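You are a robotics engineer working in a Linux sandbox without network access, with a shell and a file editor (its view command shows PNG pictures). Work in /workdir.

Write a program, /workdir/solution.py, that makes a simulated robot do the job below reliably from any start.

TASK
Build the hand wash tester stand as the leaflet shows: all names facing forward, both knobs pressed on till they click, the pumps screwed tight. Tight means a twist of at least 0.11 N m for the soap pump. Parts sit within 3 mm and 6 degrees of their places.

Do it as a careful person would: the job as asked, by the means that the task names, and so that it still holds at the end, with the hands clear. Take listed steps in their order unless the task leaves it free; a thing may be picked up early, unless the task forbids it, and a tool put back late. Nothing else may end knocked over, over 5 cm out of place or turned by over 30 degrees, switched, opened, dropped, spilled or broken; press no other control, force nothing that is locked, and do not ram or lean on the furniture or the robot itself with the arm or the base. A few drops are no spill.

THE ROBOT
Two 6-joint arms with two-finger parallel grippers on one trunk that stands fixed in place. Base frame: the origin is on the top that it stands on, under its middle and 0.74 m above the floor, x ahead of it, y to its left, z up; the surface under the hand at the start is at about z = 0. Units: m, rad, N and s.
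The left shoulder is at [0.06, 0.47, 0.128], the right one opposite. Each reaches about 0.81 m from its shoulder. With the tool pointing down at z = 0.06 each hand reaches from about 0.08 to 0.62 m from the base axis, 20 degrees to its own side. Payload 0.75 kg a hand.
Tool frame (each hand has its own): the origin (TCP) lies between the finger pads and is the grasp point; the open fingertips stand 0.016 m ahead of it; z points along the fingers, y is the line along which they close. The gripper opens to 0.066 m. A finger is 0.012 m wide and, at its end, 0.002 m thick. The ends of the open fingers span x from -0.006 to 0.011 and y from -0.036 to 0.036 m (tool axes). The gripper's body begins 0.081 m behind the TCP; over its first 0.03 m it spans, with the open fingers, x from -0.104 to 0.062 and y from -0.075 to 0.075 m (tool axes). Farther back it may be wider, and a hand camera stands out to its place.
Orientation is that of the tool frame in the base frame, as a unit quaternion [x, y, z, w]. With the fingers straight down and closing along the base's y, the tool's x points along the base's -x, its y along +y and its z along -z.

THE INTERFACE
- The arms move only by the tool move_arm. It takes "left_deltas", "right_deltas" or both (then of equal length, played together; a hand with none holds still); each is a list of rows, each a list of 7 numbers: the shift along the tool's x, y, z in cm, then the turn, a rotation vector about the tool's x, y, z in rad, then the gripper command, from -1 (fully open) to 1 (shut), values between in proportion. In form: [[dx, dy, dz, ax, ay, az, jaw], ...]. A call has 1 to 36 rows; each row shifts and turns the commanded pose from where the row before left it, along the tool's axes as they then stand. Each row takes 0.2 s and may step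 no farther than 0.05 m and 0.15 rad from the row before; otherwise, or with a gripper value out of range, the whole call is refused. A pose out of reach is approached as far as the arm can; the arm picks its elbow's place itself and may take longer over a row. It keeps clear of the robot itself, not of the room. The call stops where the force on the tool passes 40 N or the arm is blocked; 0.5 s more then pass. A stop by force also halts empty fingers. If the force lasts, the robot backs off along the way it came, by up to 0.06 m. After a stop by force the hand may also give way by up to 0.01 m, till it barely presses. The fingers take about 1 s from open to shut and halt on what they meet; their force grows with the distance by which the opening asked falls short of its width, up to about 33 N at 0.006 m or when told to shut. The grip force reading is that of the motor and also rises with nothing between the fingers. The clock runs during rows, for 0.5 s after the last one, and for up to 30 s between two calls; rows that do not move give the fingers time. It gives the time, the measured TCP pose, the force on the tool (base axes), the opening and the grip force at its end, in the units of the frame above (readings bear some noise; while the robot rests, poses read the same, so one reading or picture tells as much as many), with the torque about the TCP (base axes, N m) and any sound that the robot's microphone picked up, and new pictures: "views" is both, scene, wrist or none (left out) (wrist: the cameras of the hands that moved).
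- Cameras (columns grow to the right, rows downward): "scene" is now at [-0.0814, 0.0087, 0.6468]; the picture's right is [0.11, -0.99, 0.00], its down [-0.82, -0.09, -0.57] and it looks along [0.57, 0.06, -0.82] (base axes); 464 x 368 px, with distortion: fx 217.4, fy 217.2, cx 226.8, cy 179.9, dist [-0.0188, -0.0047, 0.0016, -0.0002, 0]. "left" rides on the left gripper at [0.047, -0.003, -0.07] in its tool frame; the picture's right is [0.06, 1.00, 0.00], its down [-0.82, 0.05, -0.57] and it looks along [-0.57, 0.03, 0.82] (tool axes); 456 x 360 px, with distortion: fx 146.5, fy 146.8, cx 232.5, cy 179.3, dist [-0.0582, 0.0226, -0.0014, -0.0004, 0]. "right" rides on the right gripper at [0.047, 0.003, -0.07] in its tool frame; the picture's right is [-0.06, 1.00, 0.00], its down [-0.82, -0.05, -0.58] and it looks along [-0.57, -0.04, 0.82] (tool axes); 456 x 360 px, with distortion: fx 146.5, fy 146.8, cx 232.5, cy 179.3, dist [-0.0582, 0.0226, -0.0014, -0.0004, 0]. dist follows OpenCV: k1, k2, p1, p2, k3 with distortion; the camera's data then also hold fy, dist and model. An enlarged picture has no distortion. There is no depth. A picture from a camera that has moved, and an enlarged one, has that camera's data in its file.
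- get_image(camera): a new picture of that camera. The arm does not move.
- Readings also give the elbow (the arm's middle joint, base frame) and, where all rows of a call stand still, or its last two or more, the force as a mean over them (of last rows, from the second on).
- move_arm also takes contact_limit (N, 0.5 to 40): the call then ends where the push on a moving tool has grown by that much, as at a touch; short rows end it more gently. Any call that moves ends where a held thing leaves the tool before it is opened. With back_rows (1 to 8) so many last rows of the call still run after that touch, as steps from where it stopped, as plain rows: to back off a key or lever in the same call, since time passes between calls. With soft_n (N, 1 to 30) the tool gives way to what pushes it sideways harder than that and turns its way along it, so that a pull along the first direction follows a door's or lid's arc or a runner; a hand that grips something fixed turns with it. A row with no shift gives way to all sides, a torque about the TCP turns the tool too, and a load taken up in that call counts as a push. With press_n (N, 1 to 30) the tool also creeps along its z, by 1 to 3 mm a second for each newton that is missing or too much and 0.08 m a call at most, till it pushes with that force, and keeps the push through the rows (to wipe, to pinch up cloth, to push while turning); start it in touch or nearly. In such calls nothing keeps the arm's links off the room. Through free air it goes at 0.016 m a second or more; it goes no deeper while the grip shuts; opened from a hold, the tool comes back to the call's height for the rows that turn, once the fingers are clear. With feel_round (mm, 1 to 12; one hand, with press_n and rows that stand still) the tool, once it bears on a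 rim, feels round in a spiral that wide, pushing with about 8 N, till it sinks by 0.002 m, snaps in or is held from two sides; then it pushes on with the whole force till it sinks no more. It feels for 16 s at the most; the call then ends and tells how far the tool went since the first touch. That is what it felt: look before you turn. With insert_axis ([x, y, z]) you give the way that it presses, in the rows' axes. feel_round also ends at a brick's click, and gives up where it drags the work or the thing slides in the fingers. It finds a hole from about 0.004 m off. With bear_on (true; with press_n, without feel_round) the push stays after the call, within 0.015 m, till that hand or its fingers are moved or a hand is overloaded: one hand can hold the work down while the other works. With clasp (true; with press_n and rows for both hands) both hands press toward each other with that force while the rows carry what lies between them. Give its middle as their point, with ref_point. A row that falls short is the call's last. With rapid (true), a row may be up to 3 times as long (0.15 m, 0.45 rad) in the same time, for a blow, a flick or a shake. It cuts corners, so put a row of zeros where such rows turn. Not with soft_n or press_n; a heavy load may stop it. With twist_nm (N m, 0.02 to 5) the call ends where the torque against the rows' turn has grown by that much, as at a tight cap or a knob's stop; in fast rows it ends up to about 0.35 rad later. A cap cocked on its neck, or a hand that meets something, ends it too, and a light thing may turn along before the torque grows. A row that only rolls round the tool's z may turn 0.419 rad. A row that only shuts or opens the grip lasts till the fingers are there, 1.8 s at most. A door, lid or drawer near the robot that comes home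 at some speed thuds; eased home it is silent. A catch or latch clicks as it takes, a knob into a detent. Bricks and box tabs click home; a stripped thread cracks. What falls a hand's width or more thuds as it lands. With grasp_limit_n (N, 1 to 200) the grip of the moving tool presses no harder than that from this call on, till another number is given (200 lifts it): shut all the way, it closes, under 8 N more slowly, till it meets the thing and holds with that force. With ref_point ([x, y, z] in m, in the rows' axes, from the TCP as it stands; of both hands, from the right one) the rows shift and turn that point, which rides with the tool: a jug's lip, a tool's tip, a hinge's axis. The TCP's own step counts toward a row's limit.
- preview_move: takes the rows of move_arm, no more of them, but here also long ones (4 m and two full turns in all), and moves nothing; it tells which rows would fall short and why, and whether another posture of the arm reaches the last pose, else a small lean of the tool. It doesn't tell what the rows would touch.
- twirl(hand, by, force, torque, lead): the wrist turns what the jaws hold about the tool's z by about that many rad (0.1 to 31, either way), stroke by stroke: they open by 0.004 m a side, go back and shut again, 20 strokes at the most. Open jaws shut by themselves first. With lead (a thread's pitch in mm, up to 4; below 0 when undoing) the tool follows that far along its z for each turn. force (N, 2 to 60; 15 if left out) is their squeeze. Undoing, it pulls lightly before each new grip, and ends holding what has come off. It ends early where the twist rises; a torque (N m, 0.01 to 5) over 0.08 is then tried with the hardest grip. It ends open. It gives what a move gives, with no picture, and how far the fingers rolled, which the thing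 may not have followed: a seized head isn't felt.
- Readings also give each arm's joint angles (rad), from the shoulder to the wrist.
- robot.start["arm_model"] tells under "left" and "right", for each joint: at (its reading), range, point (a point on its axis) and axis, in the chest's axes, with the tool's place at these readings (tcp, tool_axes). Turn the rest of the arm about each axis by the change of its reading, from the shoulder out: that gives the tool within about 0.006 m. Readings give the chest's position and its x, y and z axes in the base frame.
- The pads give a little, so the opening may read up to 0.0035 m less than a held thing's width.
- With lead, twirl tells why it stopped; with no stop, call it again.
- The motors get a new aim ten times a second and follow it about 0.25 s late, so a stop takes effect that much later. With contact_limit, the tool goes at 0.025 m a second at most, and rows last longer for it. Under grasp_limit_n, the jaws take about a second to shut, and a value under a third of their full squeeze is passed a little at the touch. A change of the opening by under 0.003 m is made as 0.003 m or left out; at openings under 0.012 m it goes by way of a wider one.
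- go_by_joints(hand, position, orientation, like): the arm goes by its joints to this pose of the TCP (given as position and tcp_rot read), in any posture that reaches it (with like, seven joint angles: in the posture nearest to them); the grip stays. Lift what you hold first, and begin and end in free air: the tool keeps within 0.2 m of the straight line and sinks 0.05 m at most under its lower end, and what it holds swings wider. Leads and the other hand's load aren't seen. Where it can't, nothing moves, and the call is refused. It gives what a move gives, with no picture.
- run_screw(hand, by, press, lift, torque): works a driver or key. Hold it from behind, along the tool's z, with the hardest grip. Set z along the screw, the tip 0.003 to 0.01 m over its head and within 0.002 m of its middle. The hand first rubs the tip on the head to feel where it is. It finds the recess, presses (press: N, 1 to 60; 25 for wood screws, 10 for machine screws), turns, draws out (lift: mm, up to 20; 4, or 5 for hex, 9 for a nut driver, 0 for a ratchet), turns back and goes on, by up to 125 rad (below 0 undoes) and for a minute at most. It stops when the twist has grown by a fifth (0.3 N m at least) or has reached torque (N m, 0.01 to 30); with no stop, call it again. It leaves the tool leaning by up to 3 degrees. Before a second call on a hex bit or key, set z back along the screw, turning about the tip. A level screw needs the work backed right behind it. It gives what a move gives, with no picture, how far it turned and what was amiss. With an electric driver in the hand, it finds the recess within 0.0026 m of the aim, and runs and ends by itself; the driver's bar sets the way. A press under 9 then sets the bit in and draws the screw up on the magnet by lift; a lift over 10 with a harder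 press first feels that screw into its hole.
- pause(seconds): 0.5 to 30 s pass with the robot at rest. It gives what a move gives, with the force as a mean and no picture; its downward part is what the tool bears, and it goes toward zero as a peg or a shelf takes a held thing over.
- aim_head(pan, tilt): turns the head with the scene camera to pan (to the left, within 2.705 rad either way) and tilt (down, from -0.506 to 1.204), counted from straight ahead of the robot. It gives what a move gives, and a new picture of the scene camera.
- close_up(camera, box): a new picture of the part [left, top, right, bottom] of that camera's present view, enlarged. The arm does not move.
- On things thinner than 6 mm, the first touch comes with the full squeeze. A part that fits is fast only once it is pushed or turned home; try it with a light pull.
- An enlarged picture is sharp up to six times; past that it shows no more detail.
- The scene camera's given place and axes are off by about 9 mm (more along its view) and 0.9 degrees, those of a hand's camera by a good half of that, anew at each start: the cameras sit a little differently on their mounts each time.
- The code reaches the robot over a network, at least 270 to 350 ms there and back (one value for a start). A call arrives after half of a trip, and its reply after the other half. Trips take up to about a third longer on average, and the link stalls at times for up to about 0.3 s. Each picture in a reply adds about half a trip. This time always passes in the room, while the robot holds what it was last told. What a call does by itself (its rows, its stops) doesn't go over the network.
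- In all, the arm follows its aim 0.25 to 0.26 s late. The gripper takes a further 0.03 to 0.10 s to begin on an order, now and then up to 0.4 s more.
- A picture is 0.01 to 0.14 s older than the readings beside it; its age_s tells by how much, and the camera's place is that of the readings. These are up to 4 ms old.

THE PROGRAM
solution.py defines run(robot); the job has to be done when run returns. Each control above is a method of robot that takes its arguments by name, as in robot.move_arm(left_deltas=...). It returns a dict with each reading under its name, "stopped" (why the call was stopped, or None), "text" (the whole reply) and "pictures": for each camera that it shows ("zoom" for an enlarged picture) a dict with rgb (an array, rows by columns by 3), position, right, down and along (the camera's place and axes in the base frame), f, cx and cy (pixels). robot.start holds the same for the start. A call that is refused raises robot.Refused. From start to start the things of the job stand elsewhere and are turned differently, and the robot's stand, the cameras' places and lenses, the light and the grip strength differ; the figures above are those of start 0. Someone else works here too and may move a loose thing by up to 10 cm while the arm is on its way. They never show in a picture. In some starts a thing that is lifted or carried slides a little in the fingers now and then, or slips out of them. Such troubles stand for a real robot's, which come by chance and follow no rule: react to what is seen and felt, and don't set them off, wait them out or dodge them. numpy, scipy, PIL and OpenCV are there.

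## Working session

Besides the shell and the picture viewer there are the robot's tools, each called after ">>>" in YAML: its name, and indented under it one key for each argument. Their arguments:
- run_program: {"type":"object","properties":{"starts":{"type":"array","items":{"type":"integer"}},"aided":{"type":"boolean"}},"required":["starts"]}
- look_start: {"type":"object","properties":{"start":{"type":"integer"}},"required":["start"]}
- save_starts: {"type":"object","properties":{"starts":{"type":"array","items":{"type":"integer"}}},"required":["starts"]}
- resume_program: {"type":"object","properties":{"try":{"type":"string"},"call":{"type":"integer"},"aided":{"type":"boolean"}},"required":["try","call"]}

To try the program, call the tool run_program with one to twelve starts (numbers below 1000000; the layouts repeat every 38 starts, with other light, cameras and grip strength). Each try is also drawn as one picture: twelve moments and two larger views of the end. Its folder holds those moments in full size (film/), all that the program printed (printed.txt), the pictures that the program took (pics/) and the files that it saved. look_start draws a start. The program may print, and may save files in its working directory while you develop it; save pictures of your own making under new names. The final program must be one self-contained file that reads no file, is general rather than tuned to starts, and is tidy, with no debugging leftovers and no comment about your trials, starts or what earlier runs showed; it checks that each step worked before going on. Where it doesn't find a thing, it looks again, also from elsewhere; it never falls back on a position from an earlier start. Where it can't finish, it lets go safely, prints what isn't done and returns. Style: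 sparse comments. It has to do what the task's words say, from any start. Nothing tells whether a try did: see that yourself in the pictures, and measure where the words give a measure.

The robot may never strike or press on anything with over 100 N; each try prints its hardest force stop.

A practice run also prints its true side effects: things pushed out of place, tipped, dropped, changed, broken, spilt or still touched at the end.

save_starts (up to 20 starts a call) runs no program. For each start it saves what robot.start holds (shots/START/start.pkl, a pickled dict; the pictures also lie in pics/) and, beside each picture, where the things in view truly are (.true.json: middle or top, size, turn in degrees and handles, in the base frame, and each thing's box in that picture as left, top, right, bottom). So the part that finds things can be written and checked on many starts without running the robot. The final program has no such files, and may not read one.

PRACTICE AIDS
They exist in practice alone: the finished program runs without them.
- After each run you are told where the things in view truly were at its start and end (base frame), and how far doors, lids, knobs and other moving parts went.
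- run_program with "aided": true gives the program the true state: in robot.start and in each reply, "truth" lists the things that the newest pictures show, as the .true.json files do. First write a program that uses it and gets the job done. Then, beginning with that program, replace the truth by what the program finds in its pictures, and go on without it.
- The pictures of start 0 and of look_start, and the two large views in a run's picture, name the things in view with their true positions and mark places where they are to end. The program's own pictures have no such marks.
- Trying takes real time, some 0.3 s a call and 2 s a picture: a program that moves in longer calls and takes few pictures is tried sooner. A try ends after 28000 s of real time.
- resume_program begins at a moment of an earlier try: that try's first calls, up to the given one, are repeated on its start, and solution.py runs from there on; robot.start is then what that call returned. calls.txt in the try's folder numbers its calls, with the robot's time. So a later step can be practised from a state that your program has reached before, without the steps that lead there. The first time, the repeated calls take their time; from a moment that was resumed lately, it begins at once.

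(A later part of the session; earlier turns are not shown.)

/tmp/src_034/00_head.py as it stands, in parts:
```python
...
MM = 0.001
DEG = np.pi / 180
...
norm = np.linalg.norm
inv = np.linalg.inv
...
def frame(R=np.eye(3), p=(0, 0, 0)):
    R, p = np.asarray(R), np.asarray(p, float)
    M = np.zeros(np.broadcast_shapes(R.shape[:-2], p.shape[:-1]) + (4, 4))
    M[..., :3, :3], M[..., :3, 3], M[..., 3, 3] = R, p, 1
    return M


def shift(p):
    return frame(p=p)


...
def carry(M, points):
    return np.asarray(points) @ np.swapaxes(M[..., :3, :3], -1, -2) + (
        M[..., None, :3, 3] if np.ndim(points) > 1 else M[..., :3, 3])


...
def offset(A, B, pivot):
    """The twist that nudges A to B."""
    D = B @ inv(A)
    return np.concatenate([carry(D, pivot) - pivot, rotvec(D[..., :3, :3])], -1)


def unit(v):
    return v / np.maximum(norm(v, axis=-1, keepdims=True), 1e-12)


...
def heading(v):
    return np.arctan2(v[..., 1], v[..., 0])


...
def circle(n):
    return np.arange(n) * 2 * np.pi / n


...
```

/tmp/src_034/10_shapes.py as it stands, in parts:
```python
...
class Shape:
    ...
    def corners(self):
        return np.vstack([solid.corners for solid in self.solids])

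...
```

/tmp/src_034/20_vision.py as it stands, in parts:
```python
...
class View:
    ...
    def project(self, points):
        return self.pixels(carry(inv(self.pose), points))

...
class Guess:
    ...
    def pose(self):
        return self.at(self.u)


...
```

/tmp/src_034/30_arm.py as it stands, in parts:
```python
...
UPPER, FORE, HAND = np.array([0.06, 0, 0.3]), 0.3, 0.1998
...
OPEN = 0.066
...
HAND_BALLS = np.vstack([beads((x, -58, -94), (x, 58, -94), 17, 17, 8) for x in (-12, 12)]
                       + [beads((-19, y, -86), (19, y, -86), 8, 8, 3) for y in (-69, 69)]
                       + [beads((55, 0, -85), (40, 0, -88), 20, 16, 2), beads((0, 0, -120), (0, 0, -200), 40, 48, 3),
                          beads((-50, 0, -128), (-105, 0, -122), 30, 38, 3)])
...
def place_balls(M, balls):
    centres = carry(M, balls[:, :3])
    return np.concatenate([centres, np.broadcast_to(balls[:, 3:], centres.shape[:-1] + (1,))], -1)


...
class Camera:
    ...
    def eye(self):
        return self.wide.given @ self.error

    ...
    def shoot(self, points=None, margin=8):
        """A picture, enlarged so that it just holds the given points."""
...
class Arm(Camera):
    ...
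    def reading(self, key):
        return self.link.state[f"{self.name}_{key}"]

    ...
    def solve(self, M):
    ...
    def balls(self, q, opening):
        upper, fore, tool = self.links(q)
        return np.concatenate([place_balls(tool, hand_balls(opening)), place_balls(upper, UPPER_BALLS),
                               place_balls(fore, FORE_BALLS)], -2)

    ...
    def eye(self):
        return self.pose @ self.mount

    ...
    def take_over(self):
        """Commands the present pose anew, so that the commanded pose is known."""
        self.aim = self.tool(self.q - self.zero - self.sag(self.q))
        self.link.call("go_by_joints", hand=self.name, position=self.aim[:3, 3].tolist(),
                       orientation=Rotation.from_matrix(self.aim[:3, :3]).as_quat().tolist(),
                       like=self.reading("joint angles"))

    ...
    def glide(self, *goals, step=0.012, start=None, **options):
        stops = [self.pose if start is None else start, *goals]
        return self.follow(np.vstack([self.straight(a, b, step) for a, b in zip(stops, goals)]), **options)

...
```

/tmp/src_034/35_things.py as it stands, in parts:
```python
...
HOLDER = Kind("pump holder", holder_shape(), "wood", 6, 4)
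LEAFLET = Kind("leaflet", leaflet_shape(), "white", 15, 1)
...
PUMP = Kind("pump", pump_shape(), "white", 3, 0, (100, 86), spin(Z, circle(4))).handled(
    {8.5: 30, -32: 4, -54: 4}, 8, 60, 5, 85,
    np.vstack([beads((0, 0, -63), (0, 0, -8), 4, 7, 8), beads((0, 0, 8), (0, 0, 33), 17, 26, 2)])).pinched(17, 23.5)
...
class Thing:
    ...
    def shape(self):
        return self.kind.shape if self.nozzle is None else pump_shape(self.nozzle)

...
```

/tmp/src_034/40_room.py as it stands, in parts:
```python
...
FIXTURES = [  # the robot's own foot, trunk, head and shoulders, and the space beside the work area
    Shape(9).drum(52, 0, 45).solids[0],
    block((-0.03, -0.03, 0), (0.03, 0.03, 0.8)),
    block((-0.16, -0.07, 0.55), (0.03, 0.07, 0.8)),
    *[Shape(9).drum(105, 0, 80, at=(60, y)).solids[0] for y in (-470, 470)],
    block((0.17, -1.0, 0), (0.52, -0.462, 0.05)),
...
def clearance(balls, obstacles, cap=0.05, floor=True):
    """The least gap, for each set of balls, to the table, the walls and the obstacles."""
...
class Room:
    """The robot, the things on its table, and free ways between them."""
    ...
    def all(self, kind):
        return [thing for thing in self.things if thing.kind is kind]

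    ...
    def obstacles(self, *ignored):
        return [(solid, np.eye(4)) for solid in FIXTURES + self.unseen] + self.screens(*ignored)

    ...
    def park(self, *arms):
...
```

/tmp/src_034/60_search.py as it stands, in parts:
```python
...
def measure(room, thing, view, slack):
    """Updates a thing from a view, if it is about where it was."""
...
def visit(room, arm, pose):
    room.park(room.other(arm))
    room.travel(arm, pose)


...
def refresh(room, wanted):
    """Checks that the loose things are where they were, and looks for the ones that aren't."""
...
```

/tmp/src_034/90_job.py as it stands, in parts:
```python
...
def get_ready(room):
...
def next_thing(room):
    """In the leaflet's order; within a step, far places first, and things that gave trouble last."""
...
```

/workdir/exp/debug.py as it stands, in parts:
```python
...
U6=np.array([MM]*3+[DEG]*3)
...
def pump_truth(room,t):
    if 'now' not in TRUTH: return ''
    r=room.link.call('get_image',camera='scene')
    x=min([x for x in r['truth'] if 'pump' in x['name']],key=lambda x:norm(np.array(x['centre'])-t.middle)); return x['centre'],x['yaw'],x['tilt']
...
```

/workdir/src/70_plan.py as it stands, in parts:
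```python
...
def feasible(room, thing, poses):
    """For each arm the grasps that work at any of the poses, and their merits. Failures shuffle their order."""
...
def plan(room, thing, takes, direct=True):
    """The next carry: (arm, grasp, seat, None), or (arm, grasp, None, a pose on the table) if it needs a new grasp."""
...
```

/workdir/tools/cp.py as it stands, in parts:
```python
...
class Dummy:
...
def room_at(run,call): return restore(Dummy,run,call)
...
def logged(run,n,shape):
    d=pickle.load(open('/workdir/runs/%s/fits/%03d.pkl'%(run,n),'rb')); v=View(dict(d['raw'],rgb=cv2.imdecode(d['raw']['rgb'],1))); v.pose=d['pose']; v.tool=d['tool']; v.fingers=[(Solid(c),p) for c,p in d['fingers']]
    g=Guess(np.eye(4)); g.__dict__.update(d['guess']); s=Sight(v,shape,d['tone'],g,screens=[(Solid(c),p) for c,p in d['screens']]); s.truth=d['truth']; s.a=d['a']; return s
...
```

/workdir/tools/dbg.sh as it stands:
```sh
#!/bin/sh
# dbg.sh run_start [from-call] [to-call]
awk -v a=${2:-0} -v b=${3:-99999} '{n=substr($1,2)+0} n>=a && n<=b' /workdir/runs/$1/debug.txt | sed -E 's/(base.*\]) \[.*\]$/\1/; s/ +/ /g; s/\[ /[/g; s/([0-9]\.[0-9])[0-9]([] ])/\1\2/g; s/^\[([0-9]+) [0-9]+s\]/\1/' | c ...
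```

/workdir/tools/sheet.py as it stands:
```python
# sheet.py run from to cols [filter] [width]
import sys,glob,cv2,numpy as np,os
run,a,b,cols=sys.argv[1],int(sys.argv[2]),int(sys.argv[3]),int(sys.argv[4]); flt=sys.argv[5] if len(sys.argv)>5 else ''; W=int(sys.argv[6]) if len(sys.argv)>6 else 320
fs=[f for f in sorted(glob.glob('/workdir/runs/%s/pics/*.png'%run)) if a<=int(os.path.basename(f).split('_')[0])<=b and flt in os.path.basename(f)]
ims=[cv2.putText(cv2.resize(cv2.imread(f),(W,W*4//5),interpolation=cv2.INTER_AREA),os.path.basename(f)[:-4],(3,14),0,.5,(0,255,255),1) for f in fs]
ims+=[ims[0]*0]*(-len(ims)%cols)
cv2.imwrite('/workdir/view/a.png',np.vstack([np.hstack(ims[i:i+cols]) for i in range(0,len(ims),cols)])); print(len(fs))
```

```bash
cd /workdir && grep -n "holder" runs/034_start140/debug.txt | cut -c1-200; cat > /tmp/h.py <<'E'
exec(open('/workdir/tools/cp.py').read())
np.set_printoptions(precision=3,suppress=True)
for c in (105,556,568,586,607,627):
    r=room_at('034_start140',c)
    h=r.all(HOLDER)[0]
    print(c,None if h.pose is None else (h.pose[:3,3],heading(h.pose[:3,0])/DEG,h.quality))
print(HOLDER.shape.corners.min(0),HOLDER.shape.corners.max(0))
print(r.all(LEAFLET)[0].corners)
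E
python /tmp/h.py; python tools/sheet.py 034_start140 556 632 4 "" 400
```

```text
13:[54 114s] spot pump holder [(0.95, 0), (0.96, 0), (0.59, 0)]
14:[55 114s]#12 measure pump holder 1.0 1.0 [-0.41  0.26  0.71 -0.04 -0.04  0.01]
477:[617 1439s]#217 measure pump holder 0.62 0.938 [-27.92   0.67  -3.89   0.08  -0.15  -7.11]
105 (array([ 0.384, -0.256,  0.004]), np.float64(0.48927970342990246), np.float64(1.0))
556 (array([ 0.384, -0.256,  0.004]), np.float64(0.48927970342990246), np.float64(1.0))
568 (array([ 0.384, -0.256,  0.004]), np.float64(0.48927970342990246), np.float64(1.0))
586 (array([ 0.384, -0.256,  0.004]), np.float64(0.48927970342990246), np.float64(1.0))
607 (array([ 0.384, -0.256,  0.004]), np.float64(0.48927970342990246), np.float64(1.0))
627 (array([ 0.356, -0.255, -0.   ]), np.float64(-6.622624287424017), np.float64(0.6201550387596899))
[-0.056 -0.056  0.   ] [0.056 0.056 0.073]
[[ 0.527 -0.212  0.   ]
 [ 0.68  -0.206  0.262]
 [ 0.51   0.213  0.   ]
 [ 0.663  0.219  0.262]
 [ 0.529 -0.212 -0.001]
 [ 0.682 -0.206  0.261]
 [ 0.512  0.213 -0.001]
 [ 0.665  0.219  0.261]
 [ 0.537 -0.199  0.   ]
 [ 0.677 -0.193  0.24 ]
 [ 0.756 -0.19   0.   ]
 [ 0.521  0.201  0.   ]
 [ 0.661  0.206  0.24 ]
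 [ 0.741  0.21   0.   ]]
16
```

```bash
cd /workdir && cat tools/sheet.py | head -30
```

```text
# sheet.py run from to cols [filter] [width]
import sys,glob,cv2,numpy as np,os
run,a,b,cols=sys.argv[1],int(sys.argv[2]),int(sys.argv[3]),int(sys.argv[4]); flt=sys.argv[5] if len(sys.argv)>5 else ''; W=int(sys.argv[6]) if len(sys.argv)>6 else 320
fs=[f for f in sorted(glob.glob('/workdir/runs/%s/pics/*.png'%run)) if a<=int(os.path.basename(f).split('_')[0])<=b and flt in os.path.basename(f)]
ims=[cv2.putText(cv2.resize(cv2.imread(f),(W,W*4//5),interpolation=cv2.INTER_AREA),os.path.basename(f)[:-4],(3,14),0,.5,(0,255,255),1) for f in fs]
ims+=[ims[0]*0]*(-len(ims)%cols)
cv2.imwrite('/workdir/view/a.png',np.vstack([np.hstack(ims[i:i+cols]) for i in range(0,len(ims),cols)])); print(len(fs))
```

View /workdir/view/a.png

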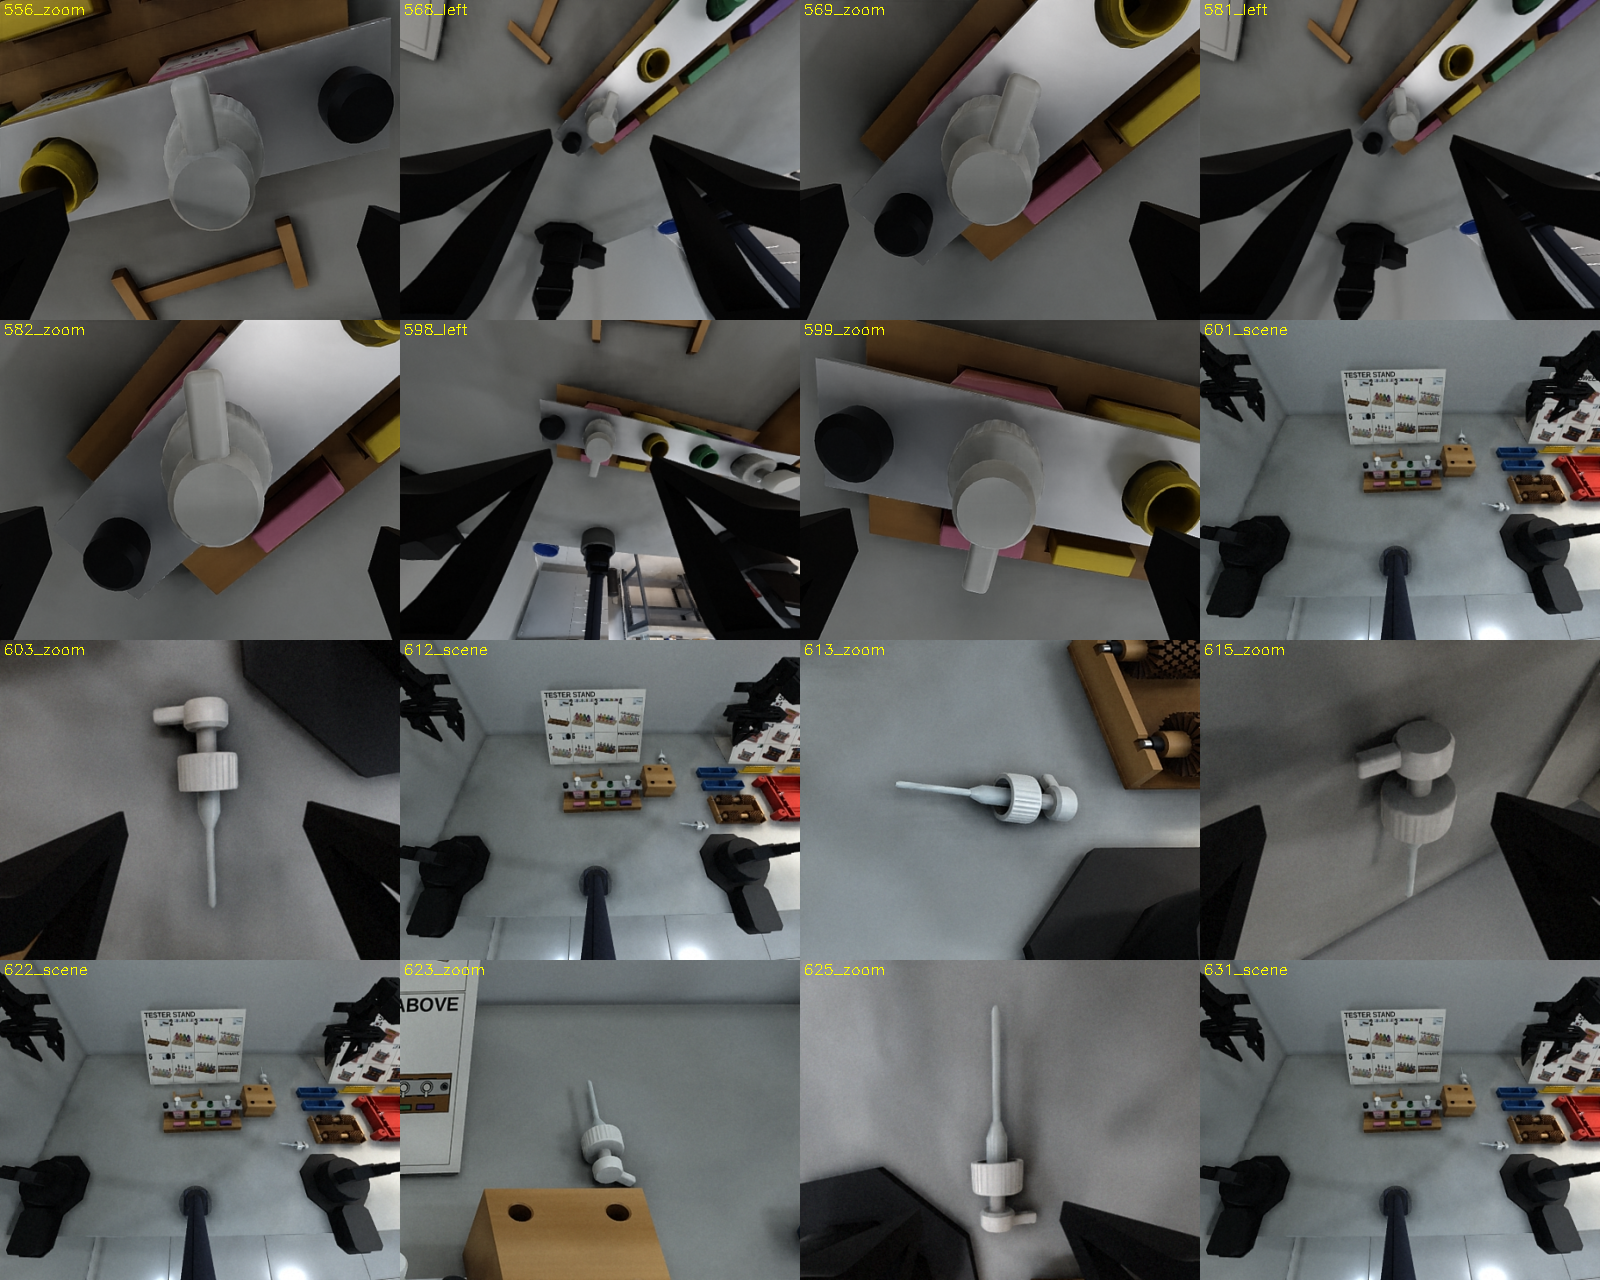

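```bash
cd /workdir && python - <<'E'
import glob,os,cv2,numpy as np
fs=[f for f in sorted(glob.glob('runs/034_start140/pics/*_scene.png')) if 595<=int(os.path.basename(f).split('_')[0])<=760]
print([os.path.basename(f) for f in fs])
ims=[cv2.putText(cv2.resize(cv2.imread(f)[110:230,240:400],None,fx=3,fy=3,interpolation=cv2.INTER_CUBIC),os.path.basename(f)[:-4],(3,14),0,.5,(0,255,255),1) for f in fs[:9]]
ims+=[ims[0]*0]*(-len(ims)%3)
cv2.imwrite('view/b.png',np.vstack([np.hstack(ims[i:i+3]) for i in range(0,len(ims),3)]))
E
```

```text
['601_scene.png', '612_scene.png', '622_scene.png', '631_scene.png', '640_scene.png', '652_scene.png', '661_scene.png', '699_scene.png']
```

View /workdir/view/b.png

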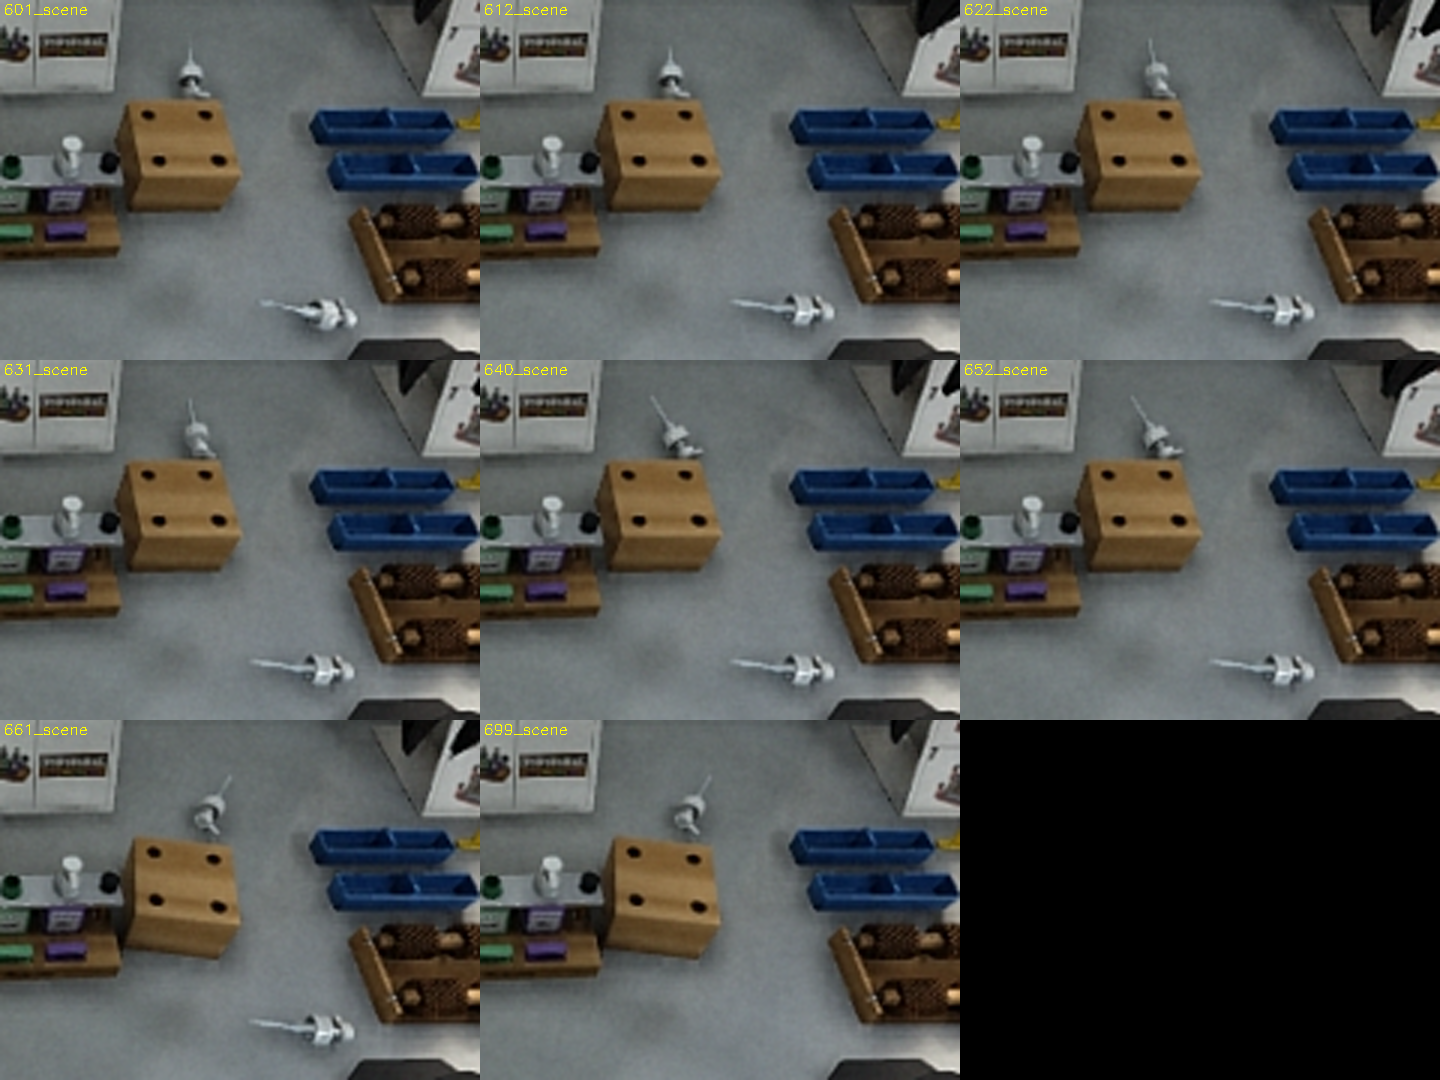

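```bash
cd /workdir && cat > /tmp/h.py <<'E'
exec(open('/workdir/tools/cp.py').read())
np.set_printoptions(precision=3,suppress=True)
def note(*a,**k): pass
for c,n in ((568,205),(586,210),(607,215)):
    r=room_at('034_start140',c)
    h=r.all(HOLDER)[0]; t=next_thing(r)
    arm,grasp,_,_=plan(r,t,feasible(r,t,t.pose[None]))
    s=logged('034_start140',n,PUMP.shape)
    tool=t.pose@inv(grasp); q=arm.solve(tool)
    print(c,'tool',tool[:3,3],'x',tool[:3,0],'z',tool[:3,2],'q',q)
    B=arm.balls(q,0.044)
    for name,obs in (('holder',[(so,h.pose) for so in h.shape.solids]),('all',r.obstacles(t))):
        g=clearance(B[:,None],obs,floor=name=='all'); k=np.argsort(g)[:4]
        print(' ',name,[(round(g[i]*1000,1),np.round(carry(inv(tool),B[i,:3])*1000).tolist(),round(B[i,3]*1000)) for i in k])
    print('  holder corners in tool', np.round(carry(inv(tool@shift(-0.008*Z)),h.corners[h.corners[:,2]>0.05])*1000).tolist())
E
python /tmp/h.py; tools/dbg.sh 034_start140 640 900 | grep -n "take\|FAILED\|detour" ; grep -h "FAILED" runs/03[14]_*/debug.txt | sed 's/^[^]]*\]//' | cut -c1-90 | sort | uniq -c | sort -rn | head -30; grep -l "robot's body" runs/0[23]*/debug.txt | wc -l;  grep -c "robot's body" runs/0[23]*/debug.txt | grep -v ":0"
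```

```text
568 tool [ 0.536 -0.322  0.027] x [-0.85   0.252 -0.462] z [ 0.526  0.411 -0.745] q [ 0.177  0.367  1.983  1.218  0.339 -0.766]
  holder [(np.float64(12.0), [55.0, -0.0, -85.0], 20), (np.float64(24.1), [40.0, 0.0, -88.0], 16), (np.float64(28.2), [12.0, 25.0, -94.0], 17), (np.float64(31.6), [-0.0, -0.0, -120.0], 40)]
  all [(np.float64(2.3), [8.0, -23.0, 15.0], 2), (np.float64(3.9), [8.0, -24.0, 11.0], 2), (np.float64(5.5), [8.0, -25.0, 7.0], 3), (np.float64(6.0), [-0.0, -23.0, 15.0], 2)]
  holder corners in tool [[156.0, 33.0, -135.0], [185.0, 130.0, -90.0], [62.0, 34.0, -76.0], [91.0, 131.0, -31.0]]
586 tool [ 0.541 -0.326  0.025] x [-0.924  0.12  -0.362] z [ 0.38   0.219 -0.899] q [0.242 0.407 1.787 0.246 0.522 0.132]
  holder [(np.float64(13.0), [55.0, -0.0, -85.0], 20), (np.float64(27.2), [40.0, -0.0, -88.0], 16), (np.float64(39.0), [-0.0, -0.0, -120.0], 40), (np.float64(45.8), [12.0, 8.0, -94.0], 17)]
  all [(np.float64(4.5), [8.0, -23.0, 15.0], 2), (np.float64(7.0), [8.0, -24.0, 11.0], 2), (np.float64(7.4), [-0.0, -23.0, 15.0], 2), (np.float64(9.4), [8.0, -25.0, 7.0], 3)]
  holder corners in tool [[180.0, 21.0, -116.0], [194.0, 128.0, -93.0], [77.0, 25.0, -74.0], [91.0, 132.0, -50.0]]
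607 tool [ 0.536 -0.323  0.025] x [-0.791 -0.332 -0.514] z [ 0.498  0.139 -0.856] q [ 0.306  0.365  1.896 -0.054  0.338 -0.028]
  holder [(np.float64(8.0), [19.0, 69.0, -86.0], 8), (np.float64(10.0), [12.0, 58.0, -94.0], 17), (np.float64(15.0), [12.0, 41.0, -94.0], 17), (np.float64(20.2), [12.0, 25.0, -94.0], 17)]
  all [(np.float64(8.0), [19.0, 69.0, -86.0], 8), (np.float64(8.1), [8.0, 23.0, 15.0], 2), (np.float64(10.0), [12.0, 58.0, -94.0], 17), (np.float64(10.6), [8.0, 24.0, 11.0], 2)]
  holder corners in tool [[133.0, 81.0, -138.0], [97.0, 185.0, -123.0], [45.0, 43.0, -83.0], [9.0, 147.0, -68.0]]
43:714 take pump right [0.5 -0.3 0.0] [0.2 -0.1 -0.9]
      8  FAILED pump the pump needs another grasp
      4  FAILED purple bottle no free way for the left arm
      2  FAILED purple bottle the purple bottle has slid in the fingers
      2  FAILED pump the fingers missed the pump
      2  FAILED pump stopped in row 9 (right hand): the force on the tool changed by as much as wa
      2  FAILED pink bottle no free way for the left arm
      1  FAILED purple tile stopped in row 4 (left hand): the held thing left the tool; the comman
      1  FAILED purple bottle stopped in row 7 (left hand): the held thing left the tool; the comm
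      1  FAILED pump the pump isn't where it was
      1  FAILED pump stopped in row 11 (right hand): the force on the tool changed by as much as w
      1  FAILED knob the knob has slid in the fingers
      1  FAILED base the hands' pictures of the base don't agree
      1  FAILED bar the bar has slid in the fingers
2
runs/034_start140/debug.txt:4
runs/034_start64/debug.txt:1
```

```bash
cd /workdir && cat > /tmp/h.py <<'E'
exec(open('/workdir/tools/cp.py').read())
r=Room(Dummy)
v=r.head.wide; v.pose=v.given
S=5
im=cv2.resize(np.ascontiguousarray(Dummy.start['pictures']['scene']['rgb'][...,::-1]),None,fx=S,fy=S,interpolation=cv2.INTER_CUBIC)
im=(255*(im/255.)**0.5).astype(np.uint8); raw=im.copy()
for arm in r.arms:
    B=place_balls(arm.pose,HAND_BALLS)
    uv=v.project(B[:,:3]); d=norm(B[:,:3]-v.pose[:3,3],axis=1)
    for (u,w),rad in zip(uv,B[:,3]/d*217):
        cv2.circle(im,(int((u+.5)*S),int((w+.5)*S)),int(rad*S),(0,255,0),1)
cv2.imwrite('/workdir/view/b.png',np.vstack([raw[200:900,400:2000],im[200:900,400:2000]]))
E
python /tmp/h.py; ls runs/034_start140/film
```

```text
00_0s.png
01_103s.png
02_312s.png
03_534s.png
04_683s.png
05_817s.png
06_1086s.png
07_1284s.png
08_1379s.png
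09_1518s.png
10_1799s.png
11_1986s.png
```

View /workdir/view/b.png

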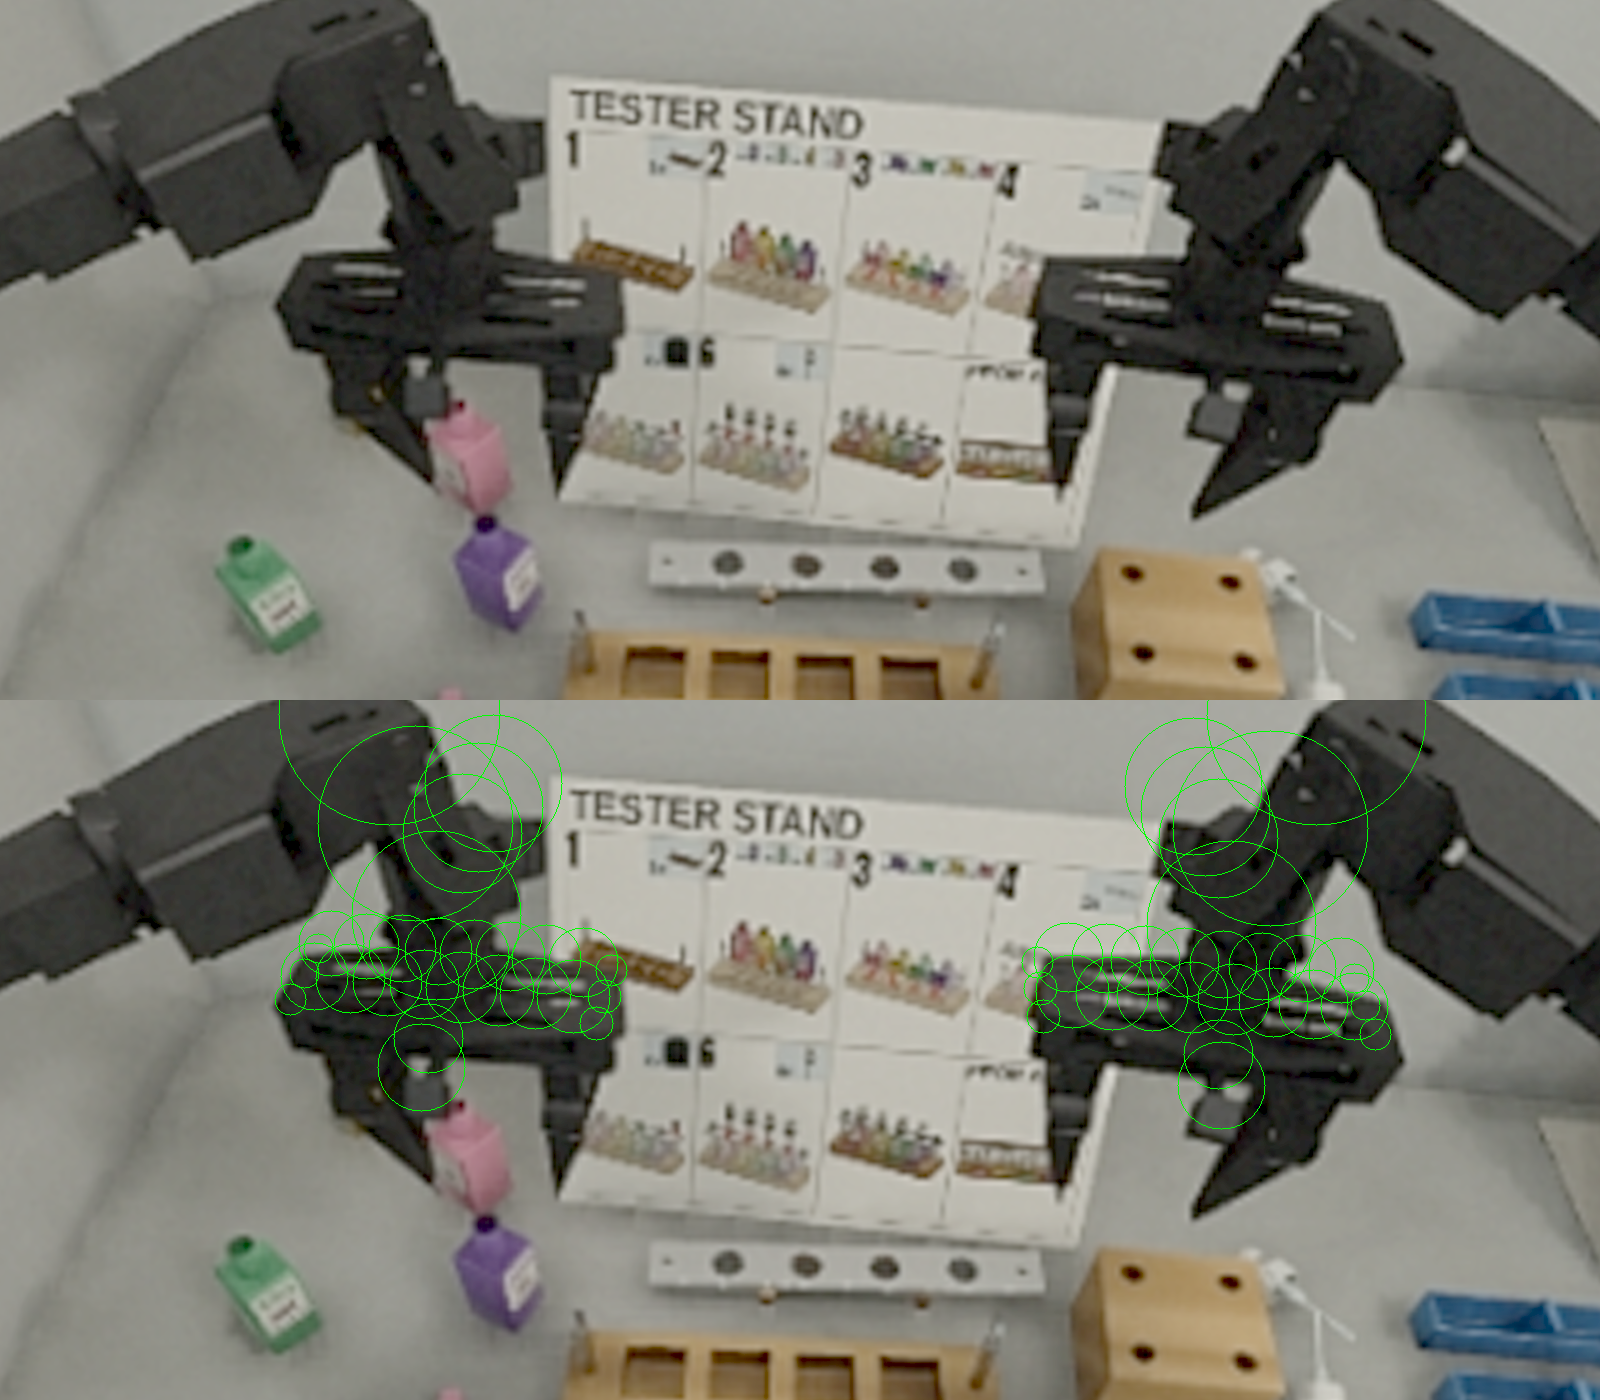

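```bash
cd /workdir && cat tools/mk.sh; cat exp/debug.py; cat exp/e12.py; ls exp; cat runs/033_start24/printed.txt | cut -c1-200; grep "robot's body" -B3 -A3 runs/034_start64/debug.txt | cut -c1-220
```

```text
#!/bin/sh
# mk.sh eN [run call]
cd /workdir; (cat src/*.py exp/debug.py; echo "RUN,CALL='$2',${3:-0}"; cat exp/$1.py) > solution.py; python -m py_compile solution.py
import pickle, time, os
np.set_printoptions(precision=2,suppress=True,linewidth=220)
U6=np.array([MM]*3+[DEG]*3)
LOG=[]; _out=open('debug.txt','w'); _now=[0,0]; TRUTH={}; _n=[0]; _t0=time.time()
def note(*a,show=None):
    tag=''
    if show:
        _n[0]+=1; tag='#%d'%_n[0]; im=(np.clip(show[0].view.rgb/2,0,1)**0.7*255).astype(np.uint8)
        for si in show:
            if not len(getattr(si,'points',[])): continue
            uv=si.pixels(si.points); good=getattr(si,'good',[])
            if len(good)!=len(uv): good=np.ones(len(uv),bool)
            for p,g in zip(uv,good): cv2.circle(im,tuple(int(x) for x in np.clip(p*16,-1e5,1e5)),9,(0,255,0) if g else (255,0,0),-1,cv2.LINE_AA,4)
        cv2.putText(im,tag+' '+' '.join(x for x in a if isinstance(x,str)),(2,12),0,.45,(255,255,0))
        os.makedirs('fits',exist_ok=True); si=show[0]; v=si.view
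        if hasattr(v,'raw'): pickle.dump(dict(a=a,raw=dict(v.raw,rgb=cv2.imencode('.png',v.raw['rgb'])[1]),pose=v.pose,tool=getattr(v,'tool',None),fingers=[(x.corners,p) for x,p in v.fingers],tone=si.tone_name,guess=si.thing.__dict__,screens=[(x.corners,p) for x,p in si.screens],truth=TRUTH.get('now')),open('fits/%03d.pkl'%_n[0],'wb'))
        cv2.imwrite('fits/%03d.jpg'%_n[0],im[...,::-1],[1,93])
    print('[%d %.0fs]'%tuple(_now)+tag,*[round(float(x),3) if isinstance(x,(float,np.floating)) else x for x in a],file=_out,flush=True)
_call=Link.call
def _logged(self,name,**k):
    _now[0]+=1
    r=_call(self,name,**k); _now[1]=self.state['time_s']
    if 'truth' in r: TRUTH['now']=r['truth']; TRUTH.setdefault('all',{}).update({(t['name'],*t['centre']):t for t in r['truth']})
    extra=[l for l in r['text'].split('\n') if not l.startswith(('left_','right_','chest','head pan','time_s','left joints allow','right joints allow')) and 'times; it has' not in l and l.strip()]
    if extra and name not in('get_image','go_by_joints','aim_head'): note('   >>',name,{a:b for a,b in k.items() if 'deltas' not in a and a!='insert_axis'},' | '.join(extra).replace('; the commanded pose is now the measured one','.').replace('it sank and bears again, or is held from two sides','SANK').replace(' tool went since the first touch',''))
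    return r
Link.call=_logged
def frozen(x):
    if isinstance(x,View): return dict(x.__dict__,rgb=x.rgb.astype(np.float16),fingers=[(s.corners,p) for s,p in x.fingers],maps={},raw=None)
    return type(x)(frozen(y) for y in x) if isinstance(x,(list,tuple)) else x
def dump(room):
    pickle.dump(dict(log=frozen(LOG),truth=list(TRUTH.get('all',{}).values()),things=[(t.name,t.pose,t.evidence) for t in room.things]),open('log.pkl','wb'))
    note('real time',time.time()-_t0,'cpu',time.process_time())
_AK=('zero','mount','nominal_mount','aim','jaw','bias','grasp','wide','origin')
def checkpoint(room):
    th=[{k:v for k,v in t.__dict__.items() if k!='kind'} for t in room.things]
    arms=[dict({k:frozen(getattr(a,k)) for k in _AK},held=room.things.index(a.held) if a.held else None) for a in room.arms]
    pickle.dump((th,arms,room.head.error,frozen(room.head.wide)),open('cp_%d.pkl'%_now[0],'wb')); note('CHECKPOINT',_now[0])
def thawed(d):
    v=View.__new__(View); v.__dict__.update(d); v.rgb=v.rgb.astype(np.float32); v.fingers=[(Solid(c),p) for c,p in d['fingers']]; v.maps={}; return v
def restore(robot,run,call):
    th,arms,err,wide=pickle.load(open('/workdir/runs/%s/cp_%d.pkl'%(run,call),'rb'))
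    class R: start=pickle.load(open('/workdir/shots/4/start.pkl','rb'))
    room=Room(R); room.link.robot=robot; room.link.state=robot.start; _now[0]=call
    room.link.call('pause',seconds=.5); room.unseen=[]; room.ready=True
    for t,d in zip(room.things,th): t.__dict__.update(d)
    for a,d in zip(room.arms,arms): a.__dict__.update(d); a.wide=thawed(d['wide']); a.held=None if d['held'] is None else room.things[d['held']]
    room.head.error,room.head.wide=err,thawed(wide)
    return room
def pump_truth(room,t):
    if 'now' not in TRUTH: return ''
    r=room.link.call('get_image',camera='scene')
    x=min([x for x in r['truth'] if 'pump' in x['name']],key=lambda x:norm(np.array(x['centre'])-t.middle)); return x['centre'],x['yaw'],x['tilt']
def finale(room):
    checkpoint(room)
    if room.base.pose is not None:
        v=room.head.shoot(carry(room.base.pose,cage(160,55,0,140,0,2)[:,:3]),0); cv2.imwrite('end.png',v.raw['rgb'][...,::-1])
    note('END real',time.time()-_t0,'cpu',time.process_time())
def run(robot):
    room=restore(robot,RUN,CALL)
    pump=next_thing(room); print(pump.name)
    screw(room,pump); finale(room)
cal1.pkl
cal1.py
cal2.py
cal3.py
cal4.py
cal5.py
debug.py
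drop.py
e1.py
e10.py
e11.py
e12.py
e2.py
e3.py
e4.py
e5.py
e6.py
e7.py
e8.py
e9.py
fing.py
full.py
geo1.py
geo2.py
lag.py
lib0.py
mounts.pkl
res.py
strip.py
pink bottle: no free way for the left arm
knob: the knob isn't where it was
pump: stopped in row 6 (right hand): the force on the tool changed by as much as was asked; the commanded pose now lies on the row's line, as far along as the tool got
pump: stopped in row 6 (right hand): the force on the tool changed by as much as was asked; the commanded pose now lies on the row's line, as far along as the tool got
pump: the pump needs another grasp
The stand is built.
[446 1159s] detour -2.366 13
[446 1159s] take pump right [ 0.19 -0.37  0.02] [-0.06 -0.34 -0.94]
[448 1169s]#173 measure pump 0.808 1.0 [ 2.99 -0.34 -0.6   0.42  0.07  0.25]
[450 1175s]    >> move_arm {} right hand out of reach, approached as far as the arm can: row 3 (row 3: the arm would meet the robot's body; short by 0.003 m and 0.0 rad)
[450 1175s] at grasp [ 1.25  0.72  2.35  0.12  0.1  -0.1 ]
[451 1177s] gripped pump 28.9 32.8
[453 1179s]#174 held pump 0.664 89 [ 0.43 -0.15  0.6  -0.11  0.06  0.19]
```

```bash
cd /workdir && cat > /tmp/h.py <<'E'
exec(open('/workdir/tools/cp.py').read())
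np.set_printoptions(precision=3,suppress=True)
def note(*a,**k): pass
for run,c,miss in (('034_start140',556,(.2,-1.9,22.8)),('034_start140',596,(1.4,-13.8,32.3)),('034_start140',627,(.7,-1.3,7.2)),('034_start64',446,(1.2,.7,2.3))):
    r=room_at(run,c); t=next_thing(r)
    arm,grasp,_,_=plan(r,t,feasible(r,t,t.pose[None]))
    tool=shift(np.array(miss)*MM+0.003*X)@t.pose@inv(grasp); q=arm.solve(tool)
    print(c,'tool',tool[:3,3],'x',tool[:3,0],'z',tool[:3,2],'q',q)
    B=arm.balls(q,0.044)[:-9]
    g=clearance(B[:,None],[(FIXTURES[3],np.eye(4))],cap=.2,floor=False); k=np.argsort(g)[:3]
    print(' ',[(round(g[i]*1000,1),np.round(carry(inv(tool),B[i,:3])*1000).tolist(),round(B[i,3]*1000)) for i in k])
    print('  shoulder in tool',carry(inv(tool),arm.shoulder), 'wrist dist',norm(tool[:3,3]-HAND*tool[:3,2]-arm.shoulder))
    d=norm(B[:,:3]-arm.shoulder,axis=1)-B[:,3]; i=d.argmin(); print('  nearest to shoulder',d[i],carry(inv(tool),B[i,:3]))
E
python /tmp/h.py
cat > exp/e13.py <<'E'
def run(robot):
    room=Room(robot)
    for arm in room.arms: arm.take_over()
    get_ready(room); refresh(room,room.all(PUMP)[0]); arm=room.arms[1]; holder=room.all(HOLDER)[0]
    pump=min(room.all(PUMP),key=lambda p:norm(p.middle-[.55,-.33,0]))
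    note('holder',holder.pose[:3,3]*1000,'pump',pump.middle*1000)
    for p,x,z in (((.536,-.322,.027),(-.85,.252,-.462),(.526,.411,-.745)),((.541,-.326,.025),(-.924,.12,-.362),(.38,.219,-.899)),((.536,-.323,.025),(-.791,-.332,-.514),(.498,.139,-.856))):
        z=unit(np.array(z)); y=unit(np.cross(z,x)); tool=frame(np.column_stack([np.cross(y,z),y,z]),np.array(p)+[.0035,.001,0])
        arm.jaw=OPEN; visit(room,arm,tool@shift(-.06*Z)); arm.jaw=.044
        f0=None
        for d in (40,30,24,20,16,12,8,4,0):
            goal=tool@shift(-d*MM*Z)
            try: arm.glide(goal,step=.004,contact_limit=25)
            except Failed as e: note('stop',str(e)[:40]); break
            f=np.array(arm.reading('contact_force'))
            note(d,'force',f,'torque',arm.reading('torque'),'miss',offset(goal,arm.pose,goal[:3,3])/U6,pump_truth(room,pump))
            if d in (16,8,0):
                arm.shoot(); room.head.shoot(np.vstack([holder.corners,pump.corners,carry(goal,[[.06,.08,-.1],[.06,-.08,-.1]])]))
        arm.shoot(); room.head.shoot(np.vstack([holder.corners,pump.corners,carry(goal,[[.06,.08,-.1],[.06,-.08,-.1]])]))
        arm.take_over(); arm.glide(tool@shift(-.06*Z))
    room.park(); measure(room,holder,room.head.shoot(holder.corners),5)
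E
tools/mk.sh e13
```

```text
556 tool [ 0.194 -0.384  0.047] x [-0.117 -0.979  0.166] z [-0.04  -0.162 -0.986] q [ 0.695 -0.365  2.605 -0.115  1.04  -0.691]
  [(np.float64(15.0), [14.0, 37.0, -42.0], 13), (np.float64(15.7), [13.0, 35.0, -33.0], 11), (np.float64(17.4), [16.0, 39.0, -52.0], 15)]
  shoulder in tool [ 0.113  0.124 -0.061] wrist dist 0.21747948862986602
  nearest to shoulder 0.10345524031059736 [ 0.019  0.069 -0.086]
596 tool [ 0.205 -0.4    0.056] x [-0.211 -0.919 -0.332] z [-0.199  0.373 -0.906] q [-0.024 -0.343  2.615  0.419  1.132 -1.648]
  [(np.float64(14.4), [13.0, 35.0, -33.0], 11), (np.float64(15.7), [11.0, 33.0, -23.0], 9), (np.float64(16.0), [14.0, 37.0, -42.0], 13)]
  shoulder in tool [ 0.071  0.149 -0.062] wrist dist 0.21477177931323363
  nearest to shoulder 0.09027557415129364 [ 0.019  0.069 -0.086]
627 tool [ 0.526 -0.34   0.032] x [-0.779  0.528 -0.337] z [ 0.28  -0.189 -0.941] q [ 0.389  0.451  1.651 -0.373  0.878  1.201]
  [(np.float64(133.2), [-105.0, -0.0, -122.0], 38), (np.float64(159.5), [-78.0, -0.0, -125.0], 34), (np.float64(181.5), [-19.0, 69.0, -86.0], 8)]
  shoulder in tool [ 0.262 -0.369 -0.196] wrist dist 0.45273967698788264
  nearest to shoulder 0.39368688713883976 [ 0.019 -0.069 -0.086]
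446 tool [ 0.195 -0.381  0.025] x [-0.116 -0.933  0.34 ] z [-0.056 -0.336 -0.94 ] q [ 0.819 -0.165  2.562 -0.22   1.047 -0.487]
  [(np.float64(20.1), [16.0, 39.0, -52.0], 15), (np.float64(21.8), [14.0, 37.0, -42.0], 13), (np.float64(23.5), [13.0, 35.0, -33.0], 11)]
  shoulder in tool [ 0.133  0.123 -0.06 ] wrist dist 0.22950560127605527
  nearest to shoulder 0.12129915258480442 [ 0.019  0.069 -0.086]
```

>>> run_program:
  starts: [140]
  aided: true

```text
start 140: the program crashed; ended at 122 s after 48 calls; force stops 0; side effects: none; picture: runs/035_start140/film.png
truly, at the start (base frame, m): tester base middle [0.313, -0.028, 0.048], turned -88.0 degrees; pink tester bottle middle [0.299, 0.272, 0.047], turned -66.0 degrees; pink scent tile middle [0.282, 0.159, 0.015], turned -164.0 degrees; yellow tester bottle middle [0.444, 0.241, 0.047], turned 149.0 degrees; yellow scent tile middle [0.303, 0.448, 0.015], turned -93.0 degrees; green tester bottle middle [0.509, 0.394, 0.047], turned 67.0 degrees; green scent tile middle [0.197, 0.043, 0.015], turned -6.0 degrees; purple tester bottle middle [0.155, 0.216, 0.047], turned 29.0 degrees; purple scent tile middle [0.134, 0.328, 0.015], turned -111.0 degrees; locking bar middle [0.442, 0.031, 0.015], turned -82.0 degrees; soap pump middle [0.196, -0.368, 0.019], turned -56.0 degrees; soap pump middle [0.558, -0.327, 0.019], turned -144.0 degrees; soap pump middle [0.046, -0.167, 0.019], turned 30.0 degrees; soap pump middle [0.111, -0.058, 0.019], turned 83.0 degrees; locking knob middle [0.2, -0.119, 0.009], turned 40.0 degrees; locking knob middle [0.558, -0.246, 0.009], turned 55.0 degrees
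truly, at the end (base frame, m): tester base middle [0.313, -0.028, 0.048], turned -88.0 degrees; pink tester bottle middle [0.299, 0.272, 0.047], turned -66.0 degrees; pink scent tile middle [0.282, 0.159, 0.015], turned -164.0 degrees; yellow tester bottle middle [0.444, 0.241, 0.047], turned 149.0 degrees; yellow scent tile middle [0.303, 0.448, 0.015], turned -93.0 degrees; green tester bottle middle [0.509, 0.394, 0.047], turned 67.0 degrees; green scent tile middle [0.197, 0.043, 0.015], turned -6.0 degrees; purple tester bottle middle [0.155, 0.216, 0.047], turned 29.0 degrees; purple scent tile middle [0.134, 0.328, 0.015], turned -111.0 degrees; locking bar middle [0.442, 0.031, 0.015], turned -82.0 degrees; soap pump middle [0.196, -0.368, 0.019], turned -56.0 degrees; soap pump middle [0.558, -0.327, 0.019], turned -144.0 degrees; soap pump middle [0.046, -0.167, 0.019], turned 30.0 degrees; soap pump middle [0.111, -0.058, 0.019], turned 83.0 degrees; locking knob middle [0.2, -0.119, 0.009], turned 40.0 degrees; locking knob middle [0.558, -0.246, 0.009], turned 55.0 degrees
Traceback (most recent call last):
  File "solution.py", line 2395, in run
    get_ready(room); refresh(room,room.all(PUMP)[0]); arm=room.arms[1]; holder=room.all(HOLDER)[0]
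                     ~~~~~~~^^^^^^^^^^^^^^^^^^^^^^^^
  File "solution.py", line 1635, in refresh
    count_pumps(room)
    ~~~~~~~~~~~^^^^^^
  File "solution.py", line 1619, in count_pumps
    rim = carry(bottle.pose, (NECK_TOP * Z + 8 * spin(Z, circle(12))[:, :3, 0]) * MM)
  File "solution.py", line 61, in carry
    return np.asarray(points) @ np.swapaxes(M[..., :3, :3], -1, -2) + (
                                            ~^^^^^^^^^^^^^
TypeError: 'NoneType' object is not subscriptable
```

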